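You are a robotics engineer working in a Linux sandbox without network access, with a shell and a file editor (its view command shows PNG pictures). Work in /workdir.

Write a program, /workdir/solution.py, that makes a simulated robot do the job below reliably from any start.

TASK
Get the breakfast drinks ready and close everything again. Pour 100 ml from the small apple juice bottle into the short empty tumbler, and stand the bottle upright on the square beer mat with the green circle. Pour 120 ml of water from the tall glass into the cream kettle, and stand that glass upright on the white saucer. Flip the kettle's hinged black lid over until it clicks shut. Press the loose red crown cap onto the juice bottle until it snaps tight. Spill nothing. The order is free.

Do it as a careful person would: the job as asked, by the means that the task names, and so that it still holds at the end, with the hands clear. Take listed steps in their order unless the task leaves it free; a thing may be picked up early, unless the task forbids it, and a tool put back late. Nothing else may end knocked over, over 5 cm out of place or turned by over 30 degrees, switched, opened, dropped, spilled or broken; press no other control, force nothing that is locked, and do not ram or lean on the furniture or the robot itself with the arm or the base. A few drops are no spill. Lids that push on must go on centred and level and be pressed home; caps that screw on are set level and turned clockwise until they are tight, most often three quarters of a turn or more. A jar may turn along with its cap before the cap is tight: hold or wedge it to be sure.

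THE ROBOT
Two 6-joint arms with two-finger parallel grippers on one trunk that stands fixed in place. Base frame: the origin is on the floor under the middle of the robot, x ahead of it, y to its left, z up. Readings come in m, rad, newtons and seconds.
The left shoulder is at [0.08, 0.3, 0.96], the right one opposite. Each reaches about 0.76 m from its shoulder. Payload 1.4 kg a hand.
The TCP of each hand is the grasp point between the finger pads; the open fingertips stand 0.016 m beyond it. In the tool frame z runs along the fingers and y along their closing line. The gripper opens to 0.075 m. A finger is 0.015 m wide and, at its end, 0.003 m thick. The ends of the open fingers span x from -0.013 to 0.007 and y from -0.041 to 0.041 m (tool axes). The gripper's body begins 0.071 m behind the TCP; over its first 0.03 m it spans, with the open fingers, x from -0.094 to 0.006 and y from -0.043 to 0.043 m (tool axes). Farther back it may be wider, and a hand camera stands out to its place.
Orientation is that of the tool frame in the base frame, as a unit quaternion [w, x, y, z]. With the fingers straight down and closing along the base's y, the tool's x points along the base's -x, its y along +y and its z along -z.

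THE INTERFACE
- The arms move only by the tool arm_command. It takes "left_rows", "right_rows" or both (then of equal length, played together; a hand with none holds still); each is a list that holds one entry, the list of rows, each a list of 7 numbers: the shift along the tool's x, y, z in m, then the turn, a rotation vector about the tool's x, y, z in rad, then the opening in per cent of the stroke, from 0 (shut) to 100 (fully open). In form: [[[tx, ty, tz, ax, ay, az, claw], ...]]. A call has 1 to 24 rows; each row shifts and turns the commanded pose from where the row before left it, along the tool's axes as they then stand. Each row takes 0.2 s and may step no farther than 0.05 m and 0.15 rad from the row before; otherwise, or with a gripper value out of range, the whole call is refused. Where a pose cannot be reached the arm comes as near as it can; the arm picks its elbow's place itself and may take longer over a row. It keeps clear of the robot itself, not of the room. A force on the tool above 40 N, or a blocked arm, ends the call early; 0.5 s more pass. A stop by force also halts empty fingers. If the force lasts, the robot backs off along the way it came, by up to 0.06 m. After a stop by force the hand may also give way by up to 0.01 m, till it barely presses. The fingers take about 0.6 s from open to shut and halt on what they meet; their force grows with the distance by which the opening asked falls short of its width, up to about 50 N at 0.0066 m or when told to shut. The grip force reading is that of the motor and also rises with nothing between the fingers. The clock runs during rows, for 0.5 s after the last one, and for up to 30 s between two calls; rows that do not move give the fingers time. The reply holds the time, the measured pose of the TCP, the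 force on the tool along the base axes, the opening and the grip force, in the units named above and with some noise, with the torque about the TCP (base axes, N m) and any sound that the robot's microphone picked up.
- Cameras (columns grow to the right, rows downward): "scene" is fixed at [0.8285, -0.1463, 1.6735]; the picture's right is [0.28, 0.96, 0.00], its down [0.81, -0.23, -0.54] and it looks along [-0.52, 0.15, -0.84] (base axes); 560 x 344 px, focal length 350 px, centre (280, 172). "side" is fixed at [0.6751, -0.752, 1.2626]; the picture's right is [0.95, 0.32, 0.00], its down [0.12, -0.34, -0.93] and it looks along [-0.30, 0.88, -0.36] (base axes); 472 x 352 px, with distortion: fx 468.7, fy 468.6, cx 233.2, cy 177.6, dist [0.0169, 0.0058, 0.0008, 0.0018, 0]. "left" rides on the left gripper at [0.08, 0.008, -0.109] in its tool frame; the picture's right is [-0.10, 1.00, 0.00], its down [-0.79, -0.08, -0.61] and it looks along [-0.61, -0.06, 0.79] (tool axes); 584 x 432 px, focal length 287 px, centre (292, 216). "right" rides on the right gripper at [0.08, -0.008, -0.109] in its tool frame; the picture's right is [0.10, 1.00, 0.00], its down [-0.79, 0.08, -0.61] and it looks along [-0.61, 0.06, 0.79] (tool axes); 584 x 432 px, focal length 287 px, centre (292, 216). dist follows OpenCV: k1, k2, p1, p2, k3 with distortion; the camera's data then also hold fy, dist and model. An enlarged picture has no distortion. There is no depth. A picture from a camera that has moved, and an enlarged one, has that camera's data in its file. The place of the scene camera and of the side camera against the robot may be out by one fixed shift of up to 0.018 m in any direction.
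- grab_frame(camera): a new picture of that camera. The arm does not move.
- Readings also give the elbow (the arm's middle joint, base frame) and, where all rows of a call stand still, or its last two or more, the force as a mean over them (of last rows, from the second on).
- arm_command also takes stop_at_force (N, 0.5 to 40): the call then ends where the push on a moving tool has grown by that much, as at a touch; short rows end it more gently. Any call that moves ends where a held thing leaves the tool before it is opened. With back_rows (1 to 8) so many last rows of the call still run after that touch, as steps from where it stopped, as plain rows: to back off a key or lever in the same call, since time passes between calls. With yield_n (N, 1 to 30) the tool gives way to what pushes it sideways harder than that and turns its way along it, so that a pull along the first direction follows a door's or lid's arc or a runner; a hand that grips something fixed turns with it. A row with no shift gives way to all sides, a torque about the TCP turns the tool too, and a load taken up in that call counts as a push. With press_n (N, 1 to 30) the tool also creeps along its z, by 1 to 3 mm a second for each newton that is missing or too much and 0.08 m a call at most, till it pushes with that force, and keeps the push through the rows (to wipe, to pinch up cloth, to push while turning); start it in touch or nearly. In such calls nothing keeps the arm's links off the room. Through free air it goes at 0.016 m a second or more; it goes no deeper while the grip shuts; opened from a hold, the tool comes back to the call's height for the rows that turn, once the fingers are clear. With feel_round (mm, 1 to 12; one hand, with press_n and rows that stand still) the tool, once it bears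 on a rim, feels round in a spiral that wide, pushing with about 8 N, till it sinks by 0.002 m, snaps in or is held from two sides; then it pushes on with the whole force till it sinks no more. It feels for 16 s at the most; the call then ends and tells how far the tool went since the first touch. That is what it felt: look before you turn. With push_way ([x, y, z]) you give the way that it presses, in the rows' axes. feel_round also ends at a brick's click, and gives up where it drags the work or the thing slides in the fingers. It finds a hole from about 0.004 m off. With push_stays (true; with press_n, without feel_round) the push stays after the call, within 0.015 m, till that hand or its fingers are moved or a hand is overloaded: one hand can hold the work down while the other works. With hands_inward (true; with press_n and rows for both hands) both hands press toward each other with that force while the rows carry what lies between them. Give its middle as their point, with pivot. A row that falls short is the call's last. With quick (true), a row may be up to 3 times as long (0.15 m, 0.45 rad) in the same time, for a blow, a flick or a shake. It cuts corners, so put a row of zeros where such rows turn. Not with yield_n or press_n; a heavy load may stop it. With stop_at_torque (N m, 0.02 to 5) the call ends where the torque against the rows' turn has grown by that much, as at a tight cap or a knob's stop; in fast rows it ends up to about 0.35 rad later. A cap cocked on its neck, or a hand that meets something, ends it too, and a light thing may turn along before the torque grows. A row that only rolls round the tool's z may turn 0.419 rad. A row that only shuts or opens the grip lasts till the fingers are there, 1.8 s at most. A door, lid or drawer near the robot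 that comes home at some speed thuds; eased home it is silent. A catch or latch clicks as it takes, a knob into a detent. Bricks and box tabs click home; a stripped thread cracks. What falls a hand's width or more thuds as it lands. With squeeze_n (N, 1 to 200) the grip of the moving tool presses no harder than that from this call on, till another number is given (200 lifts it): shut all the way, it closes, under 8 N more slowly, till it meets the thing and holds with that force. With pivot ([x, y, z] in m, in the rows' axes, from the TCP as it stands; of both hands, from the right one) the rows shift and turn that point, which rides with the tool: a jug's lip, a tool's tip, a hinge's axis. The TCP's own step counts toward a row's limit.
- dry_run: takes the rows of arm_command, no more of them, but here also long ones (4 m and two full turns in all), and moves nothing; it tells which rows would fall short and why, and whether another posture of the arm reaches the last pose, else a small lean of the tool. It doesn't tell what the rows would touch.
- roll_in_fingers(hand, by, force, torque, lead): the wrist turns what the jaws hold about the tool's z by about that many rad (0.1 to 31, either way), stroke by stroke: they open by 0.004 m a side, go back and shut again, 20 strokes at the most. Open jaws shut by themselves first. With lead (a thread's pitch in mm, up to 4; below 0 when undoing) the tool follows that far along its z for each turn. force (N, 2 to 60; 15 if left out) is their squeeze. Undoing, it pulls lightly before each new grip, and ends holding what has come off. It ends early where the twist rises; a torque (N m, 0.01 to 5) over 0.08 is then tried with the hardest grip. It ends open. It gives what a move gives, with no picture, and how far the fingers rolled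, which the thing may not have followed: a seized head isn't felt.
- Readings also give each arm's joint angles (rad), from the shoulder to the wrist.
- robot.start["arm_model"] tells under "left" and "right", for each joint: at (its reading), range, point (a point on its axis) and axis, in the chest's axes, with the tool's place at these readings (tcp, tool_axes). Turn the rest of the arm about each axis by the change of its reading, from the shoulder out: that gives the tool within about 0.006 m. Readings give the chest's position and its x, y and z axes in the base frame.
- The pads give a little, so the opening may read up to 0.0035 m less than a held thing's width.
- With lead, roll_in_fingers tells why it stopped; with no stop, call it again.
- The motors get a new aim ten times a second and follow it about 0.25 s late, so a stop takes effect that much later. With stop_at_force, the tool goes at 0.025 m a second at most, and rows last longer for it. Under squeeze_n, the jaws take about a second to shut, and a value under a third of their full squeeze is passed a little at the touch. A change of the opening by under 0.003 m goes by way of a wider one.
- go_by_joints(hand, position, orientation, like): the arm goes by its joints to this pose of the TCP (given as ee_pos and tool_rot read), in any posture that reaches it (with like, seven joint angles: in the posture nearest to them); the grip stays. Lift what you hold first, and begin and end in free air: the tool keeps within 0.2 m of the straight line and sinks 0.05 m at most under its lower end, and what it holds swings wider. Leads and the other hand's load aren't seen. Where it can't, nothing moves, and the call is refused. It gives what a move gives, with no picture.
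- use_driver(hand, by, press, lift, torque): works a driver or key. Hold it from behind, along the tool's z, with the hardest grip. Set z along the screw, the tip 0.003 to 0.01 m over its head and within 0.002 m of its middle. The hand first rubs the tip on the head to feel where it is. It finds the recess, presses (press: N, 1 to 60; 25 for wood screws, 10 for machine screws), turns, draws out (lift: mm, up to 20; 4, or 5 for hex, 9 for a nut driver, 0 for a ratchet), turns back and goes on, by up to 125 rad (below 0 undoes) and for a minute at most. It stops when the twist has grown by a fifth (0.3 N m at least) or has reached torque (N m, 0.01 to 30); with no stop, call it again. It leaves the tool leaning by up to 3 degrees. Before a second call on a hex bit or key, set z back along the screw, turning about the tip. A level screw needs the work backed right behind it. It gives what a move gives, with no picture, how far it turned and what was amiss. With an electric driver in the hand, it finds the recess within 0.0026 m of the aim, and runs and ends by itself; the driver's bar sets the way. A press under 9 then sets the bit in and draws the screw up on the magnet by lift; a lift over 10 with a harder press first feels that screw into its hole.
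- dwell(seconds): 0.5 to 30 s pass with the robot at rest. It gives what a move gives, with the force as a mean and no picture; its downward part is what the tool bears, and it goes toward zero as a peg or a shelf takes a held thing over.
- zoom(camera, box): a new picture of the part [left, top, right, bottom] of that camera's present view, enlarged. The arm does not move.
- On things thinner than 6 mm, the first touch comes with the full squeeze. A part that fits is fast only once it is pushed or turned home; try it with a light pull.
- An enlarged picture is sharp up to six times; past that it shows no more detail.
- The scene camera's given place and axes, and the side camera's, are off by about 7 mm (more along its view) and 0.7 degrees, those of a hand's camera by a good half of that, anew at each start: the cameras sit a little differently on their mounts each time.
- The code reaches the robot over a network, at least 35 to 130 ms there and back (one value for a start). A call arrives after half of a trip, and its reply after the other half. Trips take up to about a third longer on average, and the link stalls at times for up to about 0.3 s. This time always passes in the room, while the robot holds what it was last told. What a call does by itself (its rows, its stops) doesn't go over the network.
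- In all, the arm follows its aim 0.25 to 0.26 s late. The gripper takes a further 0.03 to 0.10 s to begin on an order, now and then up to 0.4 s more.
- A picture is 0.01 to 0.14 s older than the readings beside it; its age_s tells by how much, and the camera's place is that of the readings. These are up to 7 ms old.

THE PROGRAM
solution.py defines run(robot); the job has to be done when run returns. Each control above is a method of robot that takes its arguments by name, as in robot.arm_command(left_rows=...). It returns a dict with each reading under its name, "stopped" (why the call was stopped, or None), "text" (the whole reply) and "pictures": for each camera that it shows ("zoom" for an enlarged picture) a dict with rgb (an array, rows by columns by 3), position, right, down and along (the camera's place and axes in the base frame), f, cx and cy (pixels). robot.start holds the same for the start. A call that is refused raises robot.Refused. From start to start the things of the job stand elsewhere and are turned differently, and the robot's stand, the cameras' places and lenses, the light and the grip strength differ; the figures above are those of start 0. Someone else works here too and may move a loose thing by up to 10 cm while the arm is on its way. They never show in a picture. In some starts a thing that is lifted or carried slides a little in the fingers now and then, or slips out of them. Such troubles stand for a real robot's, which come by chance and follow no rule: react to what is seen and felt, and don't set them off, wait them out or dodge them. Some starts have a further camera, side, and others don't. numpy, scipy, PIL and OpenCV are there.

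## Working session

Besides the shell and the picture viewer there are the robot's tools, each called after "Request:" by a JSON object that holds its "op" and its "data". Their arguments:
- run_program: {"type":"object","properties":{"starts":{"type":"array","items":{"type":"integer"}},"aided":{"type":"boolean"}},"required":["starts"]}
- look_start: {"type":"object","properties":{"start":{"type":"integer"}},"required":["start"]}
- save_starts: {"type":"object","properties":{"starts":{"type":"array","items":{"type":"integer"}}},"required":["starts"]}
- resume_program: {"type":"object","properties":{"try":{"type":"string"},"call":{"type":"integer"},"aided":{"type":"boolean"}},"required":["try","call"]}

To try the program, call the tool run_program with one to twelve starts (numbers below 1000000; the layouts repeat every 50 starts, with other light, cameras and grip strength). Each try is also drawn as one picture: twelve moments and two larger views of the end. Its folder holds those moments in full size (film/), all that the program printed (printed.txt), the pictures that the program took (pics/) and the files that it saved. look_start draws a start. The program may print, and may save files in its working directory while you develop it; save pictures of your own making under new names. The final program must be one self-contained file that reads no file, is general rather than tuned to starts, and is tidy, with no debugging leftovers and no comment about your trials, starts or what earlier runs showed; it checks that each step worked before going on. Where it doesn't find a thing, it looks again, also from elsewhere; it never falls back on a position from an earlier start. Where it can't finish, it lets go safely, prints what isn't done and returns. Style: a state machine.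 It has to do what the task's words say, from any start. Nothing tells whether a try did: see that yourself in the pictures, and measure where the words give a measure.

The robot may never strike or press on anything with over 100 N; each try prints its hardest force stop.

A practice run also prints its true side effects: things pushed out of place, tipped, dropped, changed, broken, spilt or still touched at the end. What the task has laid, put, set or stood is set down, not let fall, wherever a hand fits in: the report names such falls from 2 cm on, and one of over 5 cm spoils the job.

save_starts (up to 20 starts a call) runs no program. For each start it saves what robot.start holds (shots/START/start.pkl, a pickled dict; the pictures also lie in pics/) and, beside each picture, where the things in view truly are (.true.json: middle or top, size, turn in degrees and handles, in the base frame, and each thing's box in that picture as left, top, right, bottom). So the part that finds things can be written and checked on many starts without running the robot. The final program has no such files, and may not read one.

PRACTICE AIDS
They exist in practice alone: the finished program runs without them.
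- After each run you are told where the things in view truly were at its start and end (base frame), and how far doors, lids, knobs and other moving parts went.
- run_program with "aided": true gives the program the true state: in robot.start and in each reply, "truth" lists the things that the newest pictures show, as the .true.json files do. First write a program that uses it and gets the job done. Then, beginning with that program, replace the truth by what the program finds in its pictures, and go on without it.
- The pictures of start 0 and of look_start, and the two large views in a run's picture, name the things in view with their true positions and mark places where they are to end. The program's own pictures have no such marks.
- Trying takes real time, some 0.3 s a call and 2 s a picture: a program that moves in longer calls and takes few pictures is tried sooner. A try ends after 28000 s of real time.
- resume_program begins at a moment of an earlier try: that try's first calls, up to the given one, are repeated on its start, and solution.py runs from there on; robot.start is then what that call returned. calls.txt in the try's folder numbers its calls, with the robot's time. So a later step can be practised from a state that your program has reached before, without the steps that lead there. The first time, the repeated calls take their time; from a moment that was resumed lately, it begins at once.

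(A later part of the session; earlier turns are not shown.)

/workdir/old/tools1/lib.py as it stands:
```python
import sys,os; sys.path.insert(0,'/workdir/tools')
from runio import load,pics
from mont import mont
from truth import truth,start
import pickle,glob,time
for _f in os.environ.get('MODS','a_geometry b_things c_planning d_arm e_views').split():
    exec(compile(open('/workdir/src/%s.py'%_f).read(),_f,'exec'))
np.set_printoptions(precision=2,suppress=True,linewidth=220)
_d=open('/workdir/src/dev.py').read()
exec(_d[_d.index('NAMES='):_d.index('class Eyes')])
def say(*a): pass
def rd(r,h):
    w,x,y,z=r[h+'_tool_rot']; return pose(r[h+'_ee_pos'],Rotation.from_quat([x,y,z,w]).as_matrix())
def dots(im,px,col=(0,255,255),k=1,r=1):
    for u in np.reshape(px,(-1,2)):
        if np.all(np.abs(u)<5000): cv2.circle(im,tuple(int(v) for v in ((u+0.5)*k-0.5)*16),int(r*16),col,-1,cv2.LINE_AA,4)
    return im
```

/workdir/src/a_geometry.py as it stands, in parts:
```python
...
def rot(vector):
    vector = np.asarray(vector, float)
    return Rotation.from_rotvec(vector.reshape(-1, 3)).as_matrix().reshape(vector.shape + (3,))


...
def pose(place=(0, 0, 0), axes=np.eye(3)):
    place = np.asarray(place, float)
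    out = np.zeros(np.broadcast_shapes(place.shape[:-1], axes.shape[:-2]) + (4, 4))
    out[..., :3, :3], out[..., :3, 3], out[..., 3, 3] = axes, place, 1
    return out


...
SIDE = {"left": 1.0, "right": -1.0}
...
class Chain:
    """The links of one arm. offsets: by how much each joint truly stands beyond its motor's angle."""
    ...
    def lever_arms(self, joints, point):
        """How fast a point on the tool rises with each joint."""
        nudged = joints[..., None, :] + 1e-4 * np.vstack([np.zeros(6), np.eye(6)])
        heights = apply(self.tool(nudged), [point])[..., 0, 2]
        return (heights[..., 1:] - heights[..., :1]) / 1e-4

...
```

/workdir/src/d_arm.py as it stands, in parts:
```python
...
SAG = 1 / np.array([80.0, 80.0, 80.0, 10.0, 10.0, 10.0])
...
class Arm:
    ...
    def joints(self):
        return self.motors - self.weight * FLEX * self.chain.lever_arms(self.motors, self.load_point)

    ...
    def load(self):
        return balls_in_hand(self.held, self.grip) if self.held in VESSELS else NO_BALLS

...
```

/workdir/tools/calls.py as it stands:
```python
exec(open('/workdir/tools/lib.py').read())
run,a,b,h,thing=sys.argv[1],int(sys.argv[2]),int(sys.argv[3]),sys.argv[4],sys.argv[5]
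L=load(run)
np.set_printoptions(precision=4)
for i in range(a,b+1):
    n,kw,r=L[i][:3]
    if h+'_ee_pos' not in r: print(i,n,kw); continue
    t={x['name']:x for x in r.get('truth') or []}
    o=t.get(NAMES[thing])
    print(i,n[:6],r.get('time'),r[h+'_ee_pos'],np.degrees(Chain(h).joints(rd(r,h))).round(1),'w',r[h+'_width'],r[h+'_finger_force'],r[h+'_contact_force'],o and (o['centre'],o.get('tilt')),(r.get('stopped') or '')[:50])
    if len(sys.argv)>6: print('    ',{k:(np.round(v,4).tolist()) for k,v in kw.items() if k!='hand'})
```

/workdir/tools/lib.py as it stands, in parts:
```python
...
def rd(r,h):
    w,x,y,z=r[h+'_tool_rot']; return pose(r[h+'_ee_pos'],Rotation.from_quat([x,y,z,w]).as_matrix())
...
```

```bash
cd /workdir && for s in 8 10; do grep -v MOVED runs/016_start$s/out.txt | grep -v "\['stops so far: [0-9]*'\]" | cut -c1-200 | sed -n '/STATE take_cap/,/capped/p' | grep -v "locate"; done
```

```text
[114] STATE take_cap cap t 179.2
[119]    cap plan left [30.5, -557.3]
[129]    grasp cap width 0.0287 tool err [-0.6, 0.5, -0.8]
[130]       cap in hand [3.2, 0.6, 0.0] q 0.81 grip [-6.7, 0.6, 13.7] err [-0.3, 0.7, -1.0, 'tilt 0.0/0']
[131] STATE aim_cap cap t 192.9
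[136]       cap in hand [0.0, -0.8, -0.2] q 0.80 grip [-6.7, -0.2, 13.9] err [1.8, -0.3, 1.0, 'tilt 0.2/1']
[137]       lower 0.032 model [-1.3, -0.7, 0.2] true cap-mouth ([-5.0, 0.0, 33.0], 1, 0)
[138]       mouth [3.2, 0.6, 0.0] q 0.69 seen 0.72 err [1.0, -0.7] cap err [1.6, -2.0, -0.8, 'tilt 0.3/1']
[139]       lower 0.022 model [0.3, 0.5, 0.2] true cap-mouth ([0.0, 0.0, 23.0], 1, 0)
[140]       mouth [-0.2, 1.8, 0.0] q 0.81 seen 0.56 err [0.8, 1.1] cap err [1.3, -0.2, -0.8, 'tilt 0.1/1']
[141]       lower 0.014 model [-0.8, 0.5, -2.6] true cap-mouth ([-1.0, 2.0, 11.0], 1, 0)
[142]       lower 0.009 model [-0.4, -0.6, -1.8] true cap-mouth ([0.0, 2.0, 8.0], 1, 0)
[143]       lower 0.005 model [0.1, 0.5, -1.5] true cap-mouth ([0.0, 2.0, 4.0], 1, 0)
[144]       lower 0.003 model [-0.4, 0.3, -1.1] true cap-mouth ([0.0, 2.0, 2.0], 1, 0)
[144] STATE press_cap cap t 206.2
[146]       press 1 model [0.1, 0.3, -0.1] true cap-mouth ([0.0, 2.0, -0.0], 1, 0)
[147]       press 2 model [0.1, 1.3, -0.4] true cap-mouth ([0.0, 2.0, -0.0], 2, 0)
[148]       press 4 model [0.2, 0.5, -0.7] true cap-mouth ([0.0, 2.0, -0.0], 2, 0)
[149]       press 6 model [0.2, 0.5, -0.7] true cap-mouth ([0.0, 2.0, -0.0], 1, 0)
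[150]       press 8 model [0.2, 0.6, -1.0] true cap-mouth ([0.0, 2.0, -0.0], 1, 0)
[151]       press 10 model [0.6, 0.0, -1.4] true cap-mouth ([0.0, 2.0, -0.0], 3, 0)
[152]       press 12 model [0.8, 0.4, -1.8] true cap-mouth ([0.0, 2.0, -1.0], 5, 0)
[153]       press 14 model [1.2, 0.4, -2.3] true cap-mouth ([0.0, 2.0, -1.0], 6, 0)
[154]    REPLY arm_command None ['heard: snap', 'stops so far: 1']
[154]       press 16 model [1.1, -0.9, -5.2] true cap-mouth ([0.0, 1.0, -4.0], 3, 0)
[157]    capped ([0.0, 0.0, -4.0], 0, 0)
[250] STATE take_cap cap t 342.7
[255]    cap plan left [15.5, -468.6]
[263]    grasp cap width 0.0284 tool err [-1.2, 0.8, 0.7]
[264]       cap in hand [1.4, -1.2, 0.0] q 0.79 grip [-5.9, -1.2, 15.2] err [-0.3, -0.7, -0.0, 'tilt 0.0/0']
[265] STATE aim_cap cap t 354.3
[269]       cap in hand [0.0, 0.6, -0.0] q 0.88 grip [-5.9, -0.6, 15.2] err [1.1, 3.9, -1.7, 'tilt 0.1/0']
[270]       lower 0.032 model [-0.4, 1.0, 1.0] true cap-mouth ([-2.0, -3.0, 35.0], 0, 0)
[271]       mouth [1.6, 2.6, -0.0] q 0.75 seen 0.62 err [1.3, 2.9] cap err [1.3, 4.3, -2.0, 'tilt 0.2/0']
[272]       lower 0.022 model [-0.8, 0.7, -2.4] true cap-mouth ([0.0, 0.0, 21.0], 0, 0)
[273]       mouth [0.0, -0.2, 0.0] q 0.76 seen 0.51 err [1.3, 2.7] cap err [0.5, 3.6, -1.4, 'tilt 0.5/0']
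[274]       lower 0.014 model [-0.9, -0.3, -1.7] true cap-mouth ([0.0, 0.0, 14.0], 0, 0)
[275]       lower 0.009 model [-1.0, 0.9, -1.7] true cap-mouth ([0.0, 0.0, 9.0], 1, 0)
[276]       lower 0.005 model [-1.1, -0.1, -2.0] true cap-mouth ([-1.0, 0.0, 5.0], 1, 0)
[277]       lower 0.003 model [-1.1, -0.1, -0.1] true cap-mouth ([-1.0, 0.0, 5.0], 1, 0)
[277] STATE press_cap cap t 366.4
[279]       press 1 model [0.2, -0.2, 0.1] true cap-mouth ([-1.0, -1.0, -0.0], 0, 1)
[280]       press 2 model [0.6, -0.5, 0.1] true cap-mouth ([-1.0, 0.0, -0.0], 0, 1)
[281]       press 4 model [-0.1, -0.0, 0.2] true cap-mouth ([-1.0, 0.0, -1.0], 0, 1)
[282]       press 6 model [-0.1, 0.4, 0.6] true cap-mouth ([-1.0, -1.0, -1.0], 0, 0)
[283]       press 8 model [0.0, 0.0, 0.8] true cap-mouth ([-1.0, -1.0, -1.0], 0, 0)
[284]       press 10 model [-0.3, -0.0, 0.8] true cap-mouth ([-1.0, -1.0, -1.0], 0, 0)
[285]       press 12 model [-0.6, -0.2, 0.8] true cap-mouth ([-2.0, -1.0, -0.0], 0, 0)
[286]       press 14 model [-0.4, 0.2, 1.1] true cap-mouth ([-1.0, -1.0, -0.0], 0, 0)
[287]       press 16 model [-0.4, -0.7, 1.1] true cap-mouth ([-2.0, -1.0, -0.0], 0, 0)
[289] STATE aim_cap cap t 386.0
[293]       cap in hand [0.0, -0.2, -0.6] q 0.86 grip [-5.9, -0.8, 15.8] err [0.9, 3.7, -1.8, 'tilt 0.4/1']
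[294]       lower 0.032 model [-1.3, -0.2, 1.2] true cap-mouth ([-2.0, -1.0, 35.0], 1, 0)
[295]       mouth [0.2, -0.6, 0.0] q 0.75 seen 0.67 err [0.5, 2.1] cap err [1.0, 3.6, -1.8, 'tilt 0.3/1']
[296]       lower 0.022 model [-1.7, -0.6, -0.8] true cap-mouth ([-2.0, -1.0, 23.0], 1, 0)
[297]       mouth [-0.2, -0.8, 0.0] q 0.79 seen 0.51 err [0.3, 1.3] cap err [0.8, 2.5, -1.8, 'tilt 0.5/1']
[298]       lower 0.014 model [-0.5, -0.1, -1.7] true cap-mouth ([-1.0, -1.0, 14.0], 1, 0)
[299]       lower 0.009 model [-0.4, 0.4, -1.0] true cap-mouth ([-1.0, -1.0, 10.0], 1, 0)
[300]       lower 0.005 model [-0.8, -0.2, -2.2] true cap-mouth ([-1.0, -1.0, 5.0], 1, 0)
[301]       lower 0.003 model [-0.7, 0.6, -0.4] true cap-mouth ([-1.0, -1.0, 4.0], 1, 0)
[301] STATE press_cap cap t 394.6
[303]       press 1 model [0.1, -0.2, 0.0] true cap-mouth ([0.0, -1.0, -0.0], 1, 0)
[304]       press 2 model [0.1, -0.1, 0.1] true cap-mouth ([0.0, -1.0, -0.0], 1, 0)
[305]       press 4 model [0.2, -0.0, 0.3] true cap-mouth ([0.0, -1.0, -0.0], 1, 0)
[306]    REPLY arm_command None ['heard: snap']
[306]       press 6 model [1.3, 0.7, -3.9] true cap-mouth ([1.0, -1.0, -4.0], 1, 0)
[309]    capped ([0.0, 0.0, -4.0], 0, 0)
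```

```bash
cd /workdir && grep -l "feel_round" src/*.py; grep -n "feel_round\|press_n" src/*.py | head -20; grep -v MOVED runs/016_start1/out.txt | grep -v "\['stops so far: [0-9]*'\]" | cut -c1-220 | sed -n '/plan bottle/,$p' | head -30; ls /workdir /workdir/tools
```

```text
src/exp9.py
src/exp9.py:41:        r=a.send([a.aim]*12,press_n=[12,30][k]) if S==1 else a.send([a.aim]*6,press_n=30,feel_round=6); tell('press'); E.zoom(h,mouth,0.035)
[136]    plan bottle right [25.1] [4.7, 0.0, 80.2] pitch 21
[140]       locate bottle ['scene', 'right'] reach 0.035 moved [2.8, -3.2, 0.0] q 0.35 seen 1.61 err [1.4, -2.3]
[148]       locate bottle ['scene', 'right'] reach 0.035 moved [1.4, 0.6, 0.0] q 0.62 seen 1.11 err [0.0, 1.5]
[149]    grasp bottle width 0.0548 tool err [-0.3, -0.3, -0.7]
[150]    REPLY arm_command stopped in row 7 (right hand): the arm was blocked; the commanded pose is now the measured one ['stops so far: 1', 'stopped in row 7 (right hand): the arm was blocked; the commanded pose is now
[153] TROUBLE the bottle slipped out of the fingers
[153] STATE recover bottle t 212.5
[153] STATE clear_hands bottle t 212.5
[155] STATE choose bottle t 220.4
[155] STATE take_vessel bottle t 220.4
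[156]       locate mat ['scene'] reach 0.035 moved [0.0, -0.6, 0.0] q 0.99 seen 1.00 err [-1.5, -0.3]
[157]       locate kettle ['scene'] reach 0.035 moved [-0.6, 0.0, 0.0] q 0.80 seen 1.00 err [-0.4, 0.2, -0.1]
[158]       locate tumbler ['scene'] reach 0.035 moved [1.8, -0.2, 0.0] q 0.71 seen 1.00 err [1.9, -0.7]
[159]       locate glass ['scene'] reach 0.035 moved [28.6, -24.0, 0.0] q 0.26 seen 1.00 err [81.3, 62.9]
[160]    lookout glass right merit -0.13 [ 0.2618 -0.2423  0.954 ]
[161]    REPLY arm_command stopped in row 2 (right hand): the held thing left the tool; the commanded pose is now the measured one ['heard: crash', 'stops so far: 1', 'stopped in row 2 (right hand): the held thing left t
[162] TROUBLE stopped in row 2 (right hand): the held thing left the tool; the commanded pose is now the measured one
[162] STATE recover bottle t 223.3
[162] STATE clear_hands bottle t 223.3
[163] STATE choose bottle t 224.1
[163] STATE take_vessel bottle t 224.1
[164]       locate mat ['scene'] reach 0.035 moved [0.0, -0.6, 0.0] q 0.99 seen 1.00 err [-1.5, -0.3]
[165]       locate kettle ['scene'] reach 0.035 moved [-0.6, 0.0, 0.0] q 0.80 seen 1.00 err [-0.4, 0.2, -0.1]
[166]       locate tumbler ['scene'] reach 0.035 moved [1.8, -0.2, 0.0] q 0.71 seen 1.00 err [1.9, -0.7]
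[167]    lookout glass right merit -0.13 [ 0.2712 -0.244   0.9528]
[169]       locate glass ['scene', 'right'] reach 0.13 moved [88.4, -6.6, 0.0] q 0.21 seen 1.88 err [141.1, 80.3]
[170]    lookout glass left merit -0.22 [ 0.2863 -0.1179  0.9613]
[172]       locate glass ['scene', 'right', 'left'] reach 0.13 moved [89.6, 30.4, 0.0] q 0.14 seen 3.00 err [142.3, 117.3]
[173]    lookout glass left merit -0.51 [0.1601 0.045  1.1124]
[175]       locate glass ['scene', 'right', 'left', 'left'] reach 0.30000000000000004 moved [173.6, -215.0, 0.0] q 0.23 seen 2.22 err [226.3, -128.1]
/workdir:
__pycache__
old
pics
runs
shots
solution.py
src
start0
tools
view

/workdir/tools:
blocked.py
build.sh
calls.py
capfit.py
capfit2.py
fric.py
lib.py
mk.sh
mont.py
overlay.py
plantest.py
pnp.py
pnp2.py
replay.py
runio.py
sfm.py
sfm2.py
survey_design.py
track.py
truth.py
```

```bash
cd /workdir && cat src/exp9.py; ls runs | head -60 | tr '\n' ' '; OMP_NUM_THREADS=1 python3 tools/calls.py 016_start1 147 154 right bottle | cut -c1-260
```

```text
def run(robot):
    robot=Rec(robot); A={h:Arm(robot,h) for h in SIDE}; E=Eyes(robot)
    for h in SIDE: A[h].follow([shifted(A[h].aim,[-0.08,0,0.1]),PARKP[h]])
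    E.grab('scene'); S=which_start(robot.T); W=things_of(robot.T); K=W['kettle']
    (c,m),h=max([(plan_lid(Space(h,W,None,PARK),K),h) for h in SIDE],key=lambda r:r[0][1]); a=A[h]; say(h,m,c)
    def tell(w): say(w,'lid',robot.T['kettle lid']['now'],'err',(a.error()[:3]*1e3).round(1),a.reply[a.hand+'_contact_force'],'kettle',robot.T['kettle']['centre'])
    st=lambda t:lid_stroke(K,c,rad(np.array(t,float)))
    a.grip(0); a.follow(Space(h,W,LID_OPEN,PARK).route(a.goal,st([112])[0],hand_balls(0))); a.settle(0.004,2); tell('ready'); E.grab(h)
    a.follow(st([100,85,70]),speed=0.05); tell(70)
    a.follow(st([55,40]),speed=0.05); tell(40)
    if S==1:
        a.follow(st([55,70]),speed=0.05); tell('back 70'); a.follow(st([55,40]),speed=0.05)
    a.follow(st([25,10]),speed=0.05); tell(10)
    a.follow(st([0]),speed=0.03); tell(0); a.load_point=np.array([0,0,0.014])
    for w in (1,2,4,6,9,12):
        r=a.follow([a.goal],weight=-w); tell('press %g'%w)
        if 'click' in r['text']: break
    a.follow([a.goal],weight=0); a.follow([shifted(a.goal,0.05*UP)],speed=0.08); tell('off'); a.trim=np.zeros(6)
    a.follow(Space(h,W,0.,PARK).route(a.goal,PARKP[h],hand_balls(0))); a.grip(100); E.zoom('scene',K[:3,3]+0.2*UP,0.13)
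    a=A['left']; h='left'; sp=Space(h,W,0.,PARK,['cap']); cap=W['cap'][:3,3]; mouth=W['bottle'][:3,3]+0.19*UP
    g=pose([-0.003,0,FINGER_END-0.0015-0.004]); gi=np.linalg.inv(g)
    def best(p,space):
        T=pose(p,tool_axes(rad(np.arange(-180,180,5.)),np.pi/2))@gi
        r=np.minimum(np.minimum(space.room(T,hand_balls(0.05),reaching_down=6),space.room(shifted(T,0.04*UP),hand_balls(0.05),reaching_down=6)),0.03)-0.003*np.abs(a.joints(T)[:,5]); say('room',r.max()); return T[r.argmax()]
    def tell(w):
        t=robot.T['crown cap']; b=robot.T[NAMES['bottle']]; say(w,'cap',t['centre'],t.get('tilt'),'model',(a.reading@g)[:3,3],'bottle',b['centre'],b['tilt'],'w',a.width,'err',(a.error()[:3]*1e3).round(1),a.reply[h+'_contact_force'])
    T=best(cap+0.004*UP,sp); a.grip(66)
    a.follow(sp.route(a.goal,shifted(T,0.06*UP),hand_balls(0.05))); a.settle(); E.grab(h)
    a.follow([shifted(T,0.015*UP)],speed=0.05); a.settle(); E.grab(h)
    a.follow([T],speed=0.03); a.settle(0.0015); tell('down'); a.grip(0); tell('grip')
    a.follow([shifted(T,0.04*UP)],speed=0.05); tell('up'); E.grab(h)
    sp=Space(h,W,0.,PARK,['cap','bottle']); T=best(mouth+0.012*UP,sp); a.trim=np.zeros(6)
    a.follow(Space(h,W,0.,PARK,['cap']).route(a.goal,shifted(T,0.03*UP),hand_balls(0.03))); a.settle(); tell('over'); E.grab(h)
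    a.follow([T],speed=0.04); a.settle(0.0015)
    off={1:[0,0,0],10:[0.0025,0,0]}.get(S,[0,0.0045,0])
    for k in range(3):
        T=shifted(a.goal,mouth+0.012*UP+off-robot.T['crown cap']['centre']); a.follow([T]); a.settle(0.001,2); tell('aim')
    E.grab(h); E.pics[h]['rgb']; E.zoom(h,mouth,0.035); E.zoom('scene',mouth,0.04)
    a.follow([shifted(T,-0.012*UP)],speed=0.02); tell('touch'); E.zoom(h,mouth,0.035)
    for k in range(2):
        r=a.send([a.aim]*12,press_n=[12,30][k]) if S==1 else a.send([a.aim]*6,press_n=30,feel_round=6); tell('press'); E.zoom(h,mouth,0.035)
        if 'click' in r['text'] or 'snap' in r['text']: break
    a.grip(70); tell('open'); a.follow([shifted(a.goal,0.05*UP)],speed=0.05); tell('off'); E.zoom('scene',mouth,0.04); E.zoom('side',mouth,0.04)
003_start0 004_start0 005_start0 005_start2 005_start7 006_start1 006_start11 006_start5 007_start10 007_start7 007_start8 008_start0 008_start1 008_start10 008_start2 008_start7 008_start8 009_start1 010_start1 010_start10 010_start8 011_start7 011_start8 012_start1 012_start10 012_start20 013_start1 013_start20 013_start26 014_start0 014_start10 014_start2 014_start26 014_start7 015_start0 015_start1 015_start10 015_start11 015_start2 015_start3 015_start4 015_start5 015_start6 015_start7 015_start8 015_start9 016_start1 016_start10 016_start8 147 zoom {'camera': 'scene', 'box': [270, 110, 327, 167]}
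148 zoom {'camera': 'right', 'box': [50, 9, 529, 432]}
149 arm_co 205.9 [0.4277, 0.2041, 0.8548] [ 53.8  49.2  97.9 -42.2   1.4  -3.4] w 0.0548 50.2 [-2.7, -3.8, 3.5] ([0.444, 0.188, 0.841], 0) 
150 arm_co 208.4 [0.4275, 0.204, 0.8557] [ 53.8  49.   98.  -42.1   1.4  -3.4] w 0.0548 49.9 [-1.0, -0.2, 0.1] ([0.442, 0.189, 0.841], 0) stopped in row 7 (right hand): the arm was blocked
151 go_by_ 209.2 [0.4283, 0.2055, 0.86] [ 53.8  48.8  97.8 -42.2   1.5  -3.7] w 0.0548 49.7 [-0.1, -1.2, -6.3] ([0.442, 0.19, 0.842], 0) 
152 arm_co 211.7 [0.4362, 0.2152, 0.9653] [ 53.6  39.3  95.4 -38.7   1.8  -3.7] w 0.022 50.4 [0.6, 1.3, 0.3] ([0.442, 0.19, 0.841], 0) 
153 go_by_ 212.5 [0.4374, 0.214, 0.9647] [ 53.4  39.4  95.5 -38.8   2.   -3.7] w 0.022 50.0 [-1.7, -1.9, -0.1] ([0.443, 0.19, 0.841], 0) 
154 arm_co 215.1 [0.3833, 0.1405, 0.9899] [ 53.4  18.2 115.1 -30.3   2.   -3.9] w 0.0214 49.9 [2.4, 5.1, -5.2] ([0.38, 0.111, 0.869], 3) 
```

```bash
cd /workdir && for r in 012_start10 012_start20 013_start20 013_start26; do echo == $r; ls runs/$r | tr '\n' ' '; echo; (cat runs/$r/out.txt 2>/dev/null || cat runs/$r/printed.txt) | grep -n "touch\|press\|feel\|felt\|open\|off " | cut -c1-330 | tail -9; done
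```

```text
== 012_start10
calls.txt film film.png log.pkl out.txt pics printed.txt solution.py 
10:[12] press 1 lid -0.0 err [-2.  -2.4 -9.1] [-3.4, -0.8, 2.5] kettle [0.61, -0.106, 0.844]
11:[13] press 2 lid -0.0 err [-2.  -2.  -8.9] [-4.0, -1.4, 3.3] kettle [0.61, -0.106, 0.844]
12:[14] press 4 lid -0.0 err [-2.1 -1.6 -8.5] [2.4, -0.6, 7.0] kettle [0.61, -0.106, 0.844]
13:[15] press 6 lid -0.0 err [-2.1 -1.6 -7.4] [-1.0, -1.7, 7.9] kettle [0.61, -0.106, 0.844]
14:[16] press 9 lid -0.0 err [-1.9 -0.7 -6.3] [-6.3, -0.5, 8.4] kettle [0.61, -0.106, 0.844]
15:[17] press 12 lid -0.0 err [-1.6 -1.2 -5.4] [-0.4, -2.0, 14.5] kettle [0.61, -0.106, 0.844]
16:[19] off lid -0.0 err [ 0.8 -3.  -0.3] [-10.2, -2.0, -4.2] kettle [0.61, -0.106, 0.844]
== 012_start20
calls.txt film film.png log.pkl out.txt pics printed.txt solution.py 
10:[12] press 1 lid -0.0 err [-0.1 -0.5 -2.2] [12.1, 3.2, 5.1] kettle [0.64, -0.093, 0.844]
11:[13] press 2 lid -0.0 err [-0.  -0.6 -1.7] [4.2, 0.4, 3.8] kettle [0.64, -0.093, 0.844]
12:[14] press 4 lid -0.0 err [ 0.1 -0.4 -1.2] [5.9, 2.7, 7.5] kettle [0.64, -0.093, 0.844]
13:[15] press 6 lid -0.0 err [ 0.3 -0.2 -0.3] [4.4, 1.0, 8.6] kettle [0.64, -0.093, 0.844]
14:[16] press 9 lid -0.0 err [0.8 0.3 1. ] [-7.4, -3.9, 6.6] kettle [0.64, -0.093, 0.844]
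15:[17] press 12 lid -0.0 err [1.3 0.6 2.3] [2.7, -0.3, 13.2] kettle [0.64, -0.093, 0.844]
16:[19] off lid -0.0 err [ 2.5 -0.2 -2.5] [1.4, 0.7, 1.2] kettle [0.64, -0.093, 0.844]
== 013_start20
calls.txt film film.png log.pkl out.txt pics printed.txt solution.py 
58:[71] press 1 cap [0.453, 0.236, 0.94] 0 model [0.4543 0.2424 0.9431] bottle [0.451, 0.236, 0.841] 0 w 0.0283 err [-1.7  0.1 -4.4] [0.1, -0.3, 4.7]
59:[72] press 2 cap [0.453, 0.236, 0.94] 0 model [0.4543 0.2422 0.943 ] bottle [0.451, 0.236, 0.841] 0 w 0.0283 err [-1.7  0.3 -4.3] [0.3, 0.0, 5.0]
60:[73] press 4 cap [0.453, 0.236, 0.94] 0 model [0.4541 0.242  0.9426] bottle [0.451, 0.236, 0.841] 0 w 0.0283 err [-1.5  0.6 -3.9] [-3.4, 0.5, 5.2]
61:[74] press 6 cap [0.453, 0.237, 0.94] 0 model [0.4538 0.2422 0.942 ] bottle [0.451, 0.236, 0.841] 0 w 0.0283 err [-1.2  0.3 -3.3] [-3.1, 0.7, 6.8]
62:[75] press 8 cap [0.453, 0.237, 0.94] 1 model [0.4538 0.2433 0.9417] bottle [0.451, 0.236, 0.841] 0 w 0.0283 err [-1.2 -0.8 -3. ] [2.9, -1.0, 10.6]
63:[76] press 10 cap [0.451, 0.236, 0.936] 5 model [0.4522 0.242  0.9373] bottle [0.451, 0.236, 0.841] 0 w 0.0283 err [0.3 0.5 1.4] [1.0, -0.2, 10.3]
65:[77] press 13 cap [0.451, 0.236, 0.935] 0 model [0.4516 0.2425 0.9363] bottle [0.451, 0.236, 0.841] 0 w 0.0284 err [0.8 0.  2.4] [-0.2, -0.4, 12.4]
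67:[80] open cap [0.451, 0.236, 0.935] 0 model [0.4532 0.2431 0.9383] bottle [0.451, 0.236, 0.841] 0 w 0.0523 err [-0.7 -0.5  0.4] [-0.7, -0.6, 0.0]
68:[81] off cap [0.451, 0.236, 0.935] 0 model [0.4545 0.2416 0.9703] bottle [0.451, 0.236, 0.841] 0 w 0.0523 err [-1.9  1.  -1.6] [0.8, -0.3, -0.2]
== 013_start26
calls.txt film film.png log.pkl out.txt pics printed.txt solution.py 
58:[70] press 1 cap [0.448, 0.133, 0.94] 2 model [0.4517 0.1389 0.9451] bottle [0.446, 0.134, 0.841] 0 w 0.0286 err [-0.7  0.2 -3.9] [4.2, 0.0, 4.7]
59:[71] press 2 cap [0.447, 0.133, 0.94] 2 model [0.4517 0.1389 0.9445] bottle [0.446, 0.134, 0.841] 0 w 0.0286 err [-0.7  0.2 -3.3] [-0.5, 0.2, 3.4]
60:[72] press 4 cap [0.447, 0.133, 0.94] 2 model [0.4516 0.1394 0.9441] bottle [0.446, 0.134, 0.841] 0 w 0.0286 err [-0.6 -0.3 -2.9] [-0.3, 0.7, 4.7]
61:[73] press 6 cap [0.447, 0.133, 0.94] 2 model [0.4514 0.1402 0.9441] bottle [0.446, 0.134, 0.841] 0 w 0.0286 err [-0.4 -1.1 -2.9] [-0.8, -0.2, 6.3]
62:[74] press 8 cap [0.447, 0.133, 0.94] 2 model [0.4513 0.1398 0.9436] bottle [0.446, 0.134, 0.841] 0 w 0.0286 err [-0.3 -0.7 -2.4] [2.9, 0.2, 9.8]
63:[75] press 10 cap [0.447, 0.133, 0.94] 2 model [0.4514 0.1408 0.9431] bottle [0.446, 0.134, 0.841] 0 w 0.0286 err [-0.5 -1.7 -1.9] [0.0, -0.2, 10.1]
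65:[76] press 13 cap [0.446, 0.134, 0.935] 1 model [0.4498 0.1403 0.9381] bottle [0.446, 0.134, 0.841] 0 w 0.0286 err [ 1.  -1.1  3.1] [2.9, -0.5, 12.7]
67:[79] open cap [0.446, 0.134, 0.935] 0 model [0.4491 0.1393 0.9404] bottle [0.446, 0.134, 0.841] 0 w 0.0527 err [ 1.7 -0.2  0.8] [-2.1, 1.0, -0.8]
68:[80] off cap [0.446, 0.134, 0.935] 0 model [0.4514 0.1389 0.9714] bottle [0.446, 0.134, 0.841] 0 w 0.0527 err [-0.5  0.2 -0.2] [-2.9, 1.1, -1.1]
```

```bash
cd /workdir && for r in runs/01[0-4]_*; do if grep -q feel_round $r/solution.py 2>/dev/null; then echo == $r; grep -n "feel\|felt\|touch\|press " $r/out.txt | cut -c1-420 | tail -5; fi; done
```

```text
== runs/012_start1
14:[18] press 9 lid -0.0 err [  0.7   2.3 -14.3] [1.3, -1.0, 11.8] kettle [0.553, -0.143, 0.844]
15:[19] press 12 lid -0.0 err [  2.1   1.6 -12.4] [-2.1, 2.3, 13.3] kettle [0.553, -0.143, 0.844]
45:[55] touch cap [0.446, 0.185, 0.94] 4 model [0.4483 0.1793 0.9435] bottle [0.444, 0.188, 0.841] 0 w 0.0285 err [-2.2  1.7 -4.5] [1.4, 0.1, 3.8]
46:[57] press cap [0.447, 0.186, 0.94] 2 model [0.4494 0.1812 0.9418] bottle [0.444, 0.188, 0.841] 0 w 0.0285 err [-2.9 -0.1 -2.9] [1.1, -1.4, 12.5]
47:[59] press cap [0.518, 0.175, 0.933] 16 model [0.5156 0.1684 0.9322] bottle [0.486, 0.181, 0.843] 25 w 0.0285 err [-66.1  12.3   6.8] [2.5, -0.9, 13.8]
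== runs/012_start10
11:[13] press 2 lid -0.0 err [-2.  -2.  -8.9] [-4.0, -1.4, 3.3] kettle [0.61, -0.106, 0.844]
12:[14] press 4 lid -0.0 err [-2.1 -1.6 -8.5] [2.4, -0.6, 7.0] kettle [0.61, -0.106, 0.844]
13:[15] press 6 lid -0.0 err [-2.1 -1.6 -7.4] [-1.0, -1.7, 7.9] kettle [0.61, -0.106, 0.844]
14:[16] press 9 lid -0.0 err [-1.9 -0.7 -6.3] [-6.3, -0.5, 8.4] kettle [0.61, -0.106, 0.844]
15:[17] press 12 lid -0.0 err [-1.6 -1.2 -5.4] [-0.4, -2.0, 14.5] kettle [0.61, -0.106, 0.844]
== runs/012_start20
11:[13] press 2 lid -0.0 err [-0.  -0.6 -1.7] [4.2, 0.4, 3.8] kettle [0.64, -0.093, 0.844]
12:[14] press 4 lid -0.0 err [ 0.1 -0.4 -1.2] [5.9, 2.7, 7.5] kettle [0.64, -0.093, 0.844]
13:[15] press 6 lid -0.0 err [ 0.3 -0.2 -0.3] [4.4, 1.0, 8.6] kettle [0.64, -0.093, 0.844]
14:[16] press 9 lid -0.0 err [0.8 0.3 1. ] [-7.4, -3.9, 6.6] kettle [0.64, -0.093, 0.844]
15:[17] press 12 lid -0.0 err [1.3 0.6 2.3] [2.7, -0.3, 13.2] kettle [0.64, -0.093, 0.844]
```

```bash
cd /workdir && grep -v MOVED runs/016_start10/out.txt | grep -v "\['stops so far: [0-9]*'\]" | grep "grip \|PULSE\|POURED\|pour plan\|ready\|down\|standing\|STATE take\|grasp" | cut -c1-200
```

```text
[37] STATE take_vessel glass t 52.1
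[54]    grasp glass width 0.0589 tool err [0.8, -0.1, 0.3]
[58]       grip glass slide 3.1 [2.0, 0.0, -2.0] q 0.47 seen 1.19 model err [-0.3, 3.9, 1.1, 'tilt 0.3/2'] fit err [-0.3, 3.7, -0.9, 'tilt 1.7/2']
[61]    pour plan [28.0] way/turn [-48.  82.] [51.9, 21.0, -2.9]
[64]       grip glass slide 5.1 [-0.0, 2.0, -2.0] q 0.49 seen 1.50 model err [0.7, 3.2, 1.3, 'tilt 0.7/2'] fit err [-2.2, 3.7, -0.8, 'tilt 2.3/2']
[69]    ready: tool err [0.3, 0.3, 2.4] true err [4.0, -1.2, 0.4, 'tilt 53.5/53']
[69]    PULSE glass peak 78.83 error 0.00 expect 110.0 from 194.5
[73]    POURED glass 109.2 (expected 110.0) error now -0.10
[75]       grip glass slide 3.0 [2.0, -2.0, 0.0] q 0.49 seen 1.50 model err [0.7, 2.8, 2.4, 'tilt 0.1/2'] fit err [1.6, 1.0, 2.4, 'tilt 1.7/2']
[80]    ready: tool err [0.0, 0.6, 2.8] true err [7.7, -1.9, 2.9, 'tilt 53.8/53']
[80]    PULSE glass peak 78.79 error -0.10 expect 10.8 from 85.3
[102]    down: tool err [2.3, 3.5, 9.3] true err [0.1, 9.4, 6.2, 'tilt 2.5/9']
[106] STATE take_vessel glass t 172.9
[121]    grasp glass width 0.0587 tool err [0.3, 0.8, 0.7]
[125]       grip glass slide 2.0 [2.0, 0.0, -0.0] q 0.50 seen 1.21 model err [-0.1, -0.7, 0.0, 'tilt 0.4/0'] fit err [0.1, 1.3, 0.0, 'tilt 0.4/0']
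[128]    pour plan [28.0] way/turn [-52.  80.] [50.5, 21.0, -2.4]
[131]       grip glass slide 4.9 [4.0, -2.0, 2.0] q 0.52 seen 1.45 model err [-2.8, 0.7, 0.7, 'tilt 0.7/1'] fit err [1.6, -0.0, 2.7, 'tilt 0.7/1']
[136]    ready: tool err [0.8, 0.3, 2.6] true err [-0.1, -3.4, 0.3, 'tilt 53.8/54']
[136]    PULSE glass peak 78.79 error -0.10 expect 10.8 from 85.3
[140]    POURED glass 121.7 (expected 119.9) error now 0.19
[146]       grip glass slide 5.5 [5.0, 2.0, 1.0] q 0.51 seen 1.43 model err [-0.5, -2.4, -0.9, 'tilt 0.2/0'] fit err [0.3, 2.9, 0.2, 'tilt 0.2/0']
[152]    down: tool err [-0.7, 0.9, -0.6] true err [-0.2, -1.8, -1.6, 'tilt 0.6/1']
[156]    standing off by [0.3, 1.3, 6.0] true [-0.9, -3.8]
[168] STATE take_vessel bottle t 248.1
[182]    grasp bottle width 0.0521 tool err [0.9, 0.8, 0.9]
[186]       grip bottle slide 3.6 [2.0, 0.0, 3.0] q 0.51 seen 1.29 model err [-0.6, -1.4, 0.7, 'tilt 0.7/1'] fit err [0.9, -0.1, 3.7, 'tilt 0.7/1']
[189]    pour plan [25.4] way/turn [-31.  66.] [52.4, 13.1, -7.3]
[192]       grip bottle slide 5.2 [4.0, 0.0, -2.9] q 0.50 seen 1.14 model err [-0.9, 0.6, 4.7, 'tilt 0.7/3'] fit err [-0.9, 0.6, 1.7, 'tilt 3.2/3']
[198]    ready: tool err [-0.0, 0.9, 2.7] true err [3.6, -0.8, 3.1, 'tilt 69.3/67']
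[198]    PULSE bottle peak 87.31 error 0.00 expect 75.0 from 215.9
[202]    POURED bottle 54.3 (expected 75.0) error now -1.86
[204]       grip bottle slide 14.0 [11.2, 2.0, -8.2] q 0.39 seen 1.14 model err [-1.0, 2.2, 6.6, 'tilt 0.4/6'] fit err [-1.7, 4.7, -2.1, 'tilt 5.7/6']
[210]    ready: tool err [-1.0, -0.4, -1.9] true err [4.8, -0.0, 3.7, 'tilt 69.1/66']
[210]    PULSE bottle peak 90.50 error -1.86 expect 45.7 from 161.6
[214]    POURED bottle 88.9 (expected 100.0) error now -2.92
[216]       grip bottle slide 14.0 [11.2, 2.0, -8.2] q 0.40 seen 1.14 model err [-1.1, 2.1, 7.6, 'tilt 0.5/6'] fit err [-1.8, 4.7, -1.1, 'tilt 5.7/6']
[221]    ready: tool err [0.7, 0.9, 1.9] true err [5.4, -0.8, 4.4, 'tilt 69.1/66']
[221]    PULSE bottle peak 90.41 error -2.92 expect 11.1 from 127.1
[225]    POURED bottle 99.0 (expected 100.0) error now -3.06
[231]       grip bottle slide 12.9 [6.6, -0.0, -2.7] q 0.48 seen 1.10 model err [1.5, 1.8, 6.8, 'tilt 1.0/5'] fit err [0.3, -0.9, 3.7, 'tilt 4.7/5']
[238]       grip bottle slide 2.0 [2.0, 0.0, 0.0] q 0.45 seen 1.07 model err [-0.1, -0.9, 2.7, 'tilt 0.9/1'] fit err [0.7, 0.9, 2.7, 'tilt 0.9/1']
[244]    down: tool err [0.1, 0.8, 4.1] true err [0.0, -0.2, 3.0, 'tilt 0.5/1']
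[249]    standing off by [0.7, 1.3, 2.0] true [-1.0, -0.9]
[250] STATE take_cap cap t 342.7
[263]    grasp cap width 0.0284 tool err [-1.2, 0.8, 0.7]
[264]       cap in hand [1.4, -1.2, 0.0] q 0.79 grip [-5.9, -1.2, 15.2] err [-0.3, -0.7, -0.0, 'tilt 0.0/0']
[269]       cap in hand [0.0, 0.6, -0.0] q 0.88 grip [-5.9, -0.6, 15.2] err [1.1, 3.9, -1.7, 'tilt 0.1/0']
[293]       cap in hand [0.0, -0.2, -0.6] q 0.86 grip [-5.9, -0.8, 15.8] err [0.9, 3.7, -1.8, 'tilt 0.4/1']
```

```bash
cd /workdir && cat > /tmp/borne.py <<'E'
exec(open('/workdir/tools/lib.py').read())
# integrate the aim from the log and report the borne weight
for run in ('016_start1','016_start8','016_start10'):
    L=load(run); aim={h:rd(L[0][2],h) for h in SIDE}; out=[]
    for i,(n,kw,r,_) in enumerate(L):
        h=None
        if n=='arm_command':
            h='left' if 'left_rows' in kw else 'right'
            for row in kw[h+'_rows'][0]: aim[h]=aim[h]@pose(row[:3],rot(row[3:6]))
            if r.get('stopped'): aim[h]=rd(r,h); continue
        elif n=='go_by_joints':
            h=kw['hand']; w,x,y,z=kw['orientation']; aim[h]=pose(kw['position'],Rotation.from_quat([x,y,z,w]).as_matrix())
        if h and 0.01<r[h+'_width']<0.065:
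            C=Chain(h); m=C.joints(rd(r,h)); give=SAG*C.lever_arms(m,np.array([0.02,0,0.0]))
            out.append('%d:%.1f'%(i,(C.joints(aim[h])-m)@give/(give@give)))
    print(run,' '.join(out))
E
OMP_NUM_THREADS=1 python3 /tmp/borne.py
```

```text
Traceback (most recent call last):
  File "/tmp/borne.py", line 5, in <module>
    for i,(n,kw,r,_) in enumerate(L):
          ^^^^^^^^^^
ValueError: not enough values to unpack (expected 4, got 3)
```

```bash
cd /workdir && sed -i 's/for i,(n,kw,r,_) in enumerate(L)/for i,(n,kw,r) in enumerate(L)/' /tmp/borne.py && OMP_NUM_THREADS=1 python3 /tmp/borne.py | cut -c1-1500; cat tools/build.sh; cat tools/replay.py | head -30
```

```text
016_start1 55:0.2 56:4.5 57:4.5 63:3.2 67:5.2 68:5.0 69:4.7 70:4.7 71:4.5 72:3.3 73:2.8 79:4.1 80:3.7 81:3.5 82:3.5 83:3.4 84:2.6 90:3.5 97:3.5 101:3.5 102:3.4 103:3.9 104:1.2 105:-1.1 149:0.0 151:4.3 152:-0.0 153:0.2 154:3.0 155:1.8
016_start8 58:0.2 59:4.1 61:5.4 67:3.0 71:4.6 72:4.1 73:4.5 74:4.4 75:4.3 76:3.0 77:3.5 83:3.6 84:3.8 85:3.6 86:3.8 87:3.1 88:2.3 94:3.3 104:3.1 105:2.7 106:3.0 107:1.9 108:-0.7 120:-1.6 123:-2.0 124:-1.0 125:0.2 126:-1.5 129:-1.5 131:2.3 132:1.4 133:1.3 137:0.0 139:-0.2 141:1.0 142:-0.2 143:-0.4 144:-0.2 145:-1.8 146:-2.8 147:-3.4 148:-5.0 149:-6.3 150:-7.8 151:-9.3 152:-10.8 153:-12.3 154:-13.3 155:-2.5 156:-1.1 157:-0.6 158:-0.4 159:0.2 166:0.0 170:-0.2 181:-0.0 182:4.4 183:4.3 189:3.8 198:5.0 202:5.0 203:5.2 204:5.3 205:5.1 206:3.3 207:3.2 213:4.4 217:3.7 218:4.2 219:3.7 220:2.4 221:-0.6
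016_start10 54:0.1 55:5.2 56:5.1 62:3.9 66:4.9 67:4.9 68:4.8 69:5.0 70:3.0 71:3.5 77:3.7 78:3.9 79:3.6 80:3.7 81:3.1 82:3.4 88:3.2 97:2.9 98:3.7 99:3.6 100:3.7 101:0.7 102:-2.3 121:0.1 122:3.2 123:4.0 129:2.8 133:3.7 134:3.6 135:4.0 136:3.6 137:2.9 138:3.6 144:2.9 148:3.6 149:3.3 150:2.7 151:2.4 152:-0.9 182:-0.2 183:4.3 184:4.5 190:3.5 194:4.2 195:4.4 196:4.6 197:4.5 198:3.9 199:3.6 200:3.7 206:3.7 207:3.9 208:3.9 209:3.9 210:3.8 211:2.9 212:3.2 218:3.3 219:3.5 220:3.7 221:3.8 222:2.9 223:2.9 229:4.0 236:2.3 240:2.9 241:3.4 242:3.5 243:1.9 244:-0.2 256:-0.8 259:-1.9 260:-1.3 263:-1.6 265:1.8 266:0.1 270:-1.4 272:-0.7 274:-0.9 275:-1.2 276:-1.1 277:-1.1 278:-2.8 279:-3.6 280:-4.2 281:-5.8 282:-7.5 283:-9.1 284:-10.5 285:-12.0 286:-13.6 287:-15.2 288:-3.0 289:-0.3 290:0.5 294:-1.0 296:-1.1 298:-1.0 299:-1.1 300:-0.7 301:-0.7 302:-2.4 303:-2.8 304:-3.6 305:-5.1 306:-5.2 307:-1.1 308:-0.9 309:-0.2 310:1.5 311:0.5
#!/bin/bash
cd /workdir/src; cat "$@" > /workdir/solution.py; python3 -m py_compile /workdir/solution.py
# replays a logged run against solution.py (same calls), in /tmp/replay/<run>
import sys,os; sys.path.insert(0,'/workdir/tools')
from runio import load
import numpy as np
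from PIL import Image
run=sys.argv[1]; L=load(run); d='/tmp/replay/'+run; os.makedirs(d,exist_ok=True); os.chdir(d)
for f in ('log.pkl','dump.pkl'):
    if os.path.exists(f): os.remove(f)
def full(rep):
    r=dict(rep); r['pictures']={c:{**{k:v for k,v in p.items() if k not in('state','truth')},'rgb':np.array(Image.open(p['file']).convert('RGB'))} for c,p in rep['pictures'].items()}; return r
class R:
    class Refused(Exception): pass
    def __init__(s): s.i=0; s.start=full(L[0][2])
    def __getattr__(s,name):
        def f(**kw):
            s.i+=1
            if L[s.i][0]!=name: print('DIVERGED at',s.i,name,L[s.i][0]); sys.exit()
            return full(L[s.i][2])
        return f
G={}; exec(compile(open('/workdir/solution.py').read(),'solution.py','exec'),G); G['run'](R())
```

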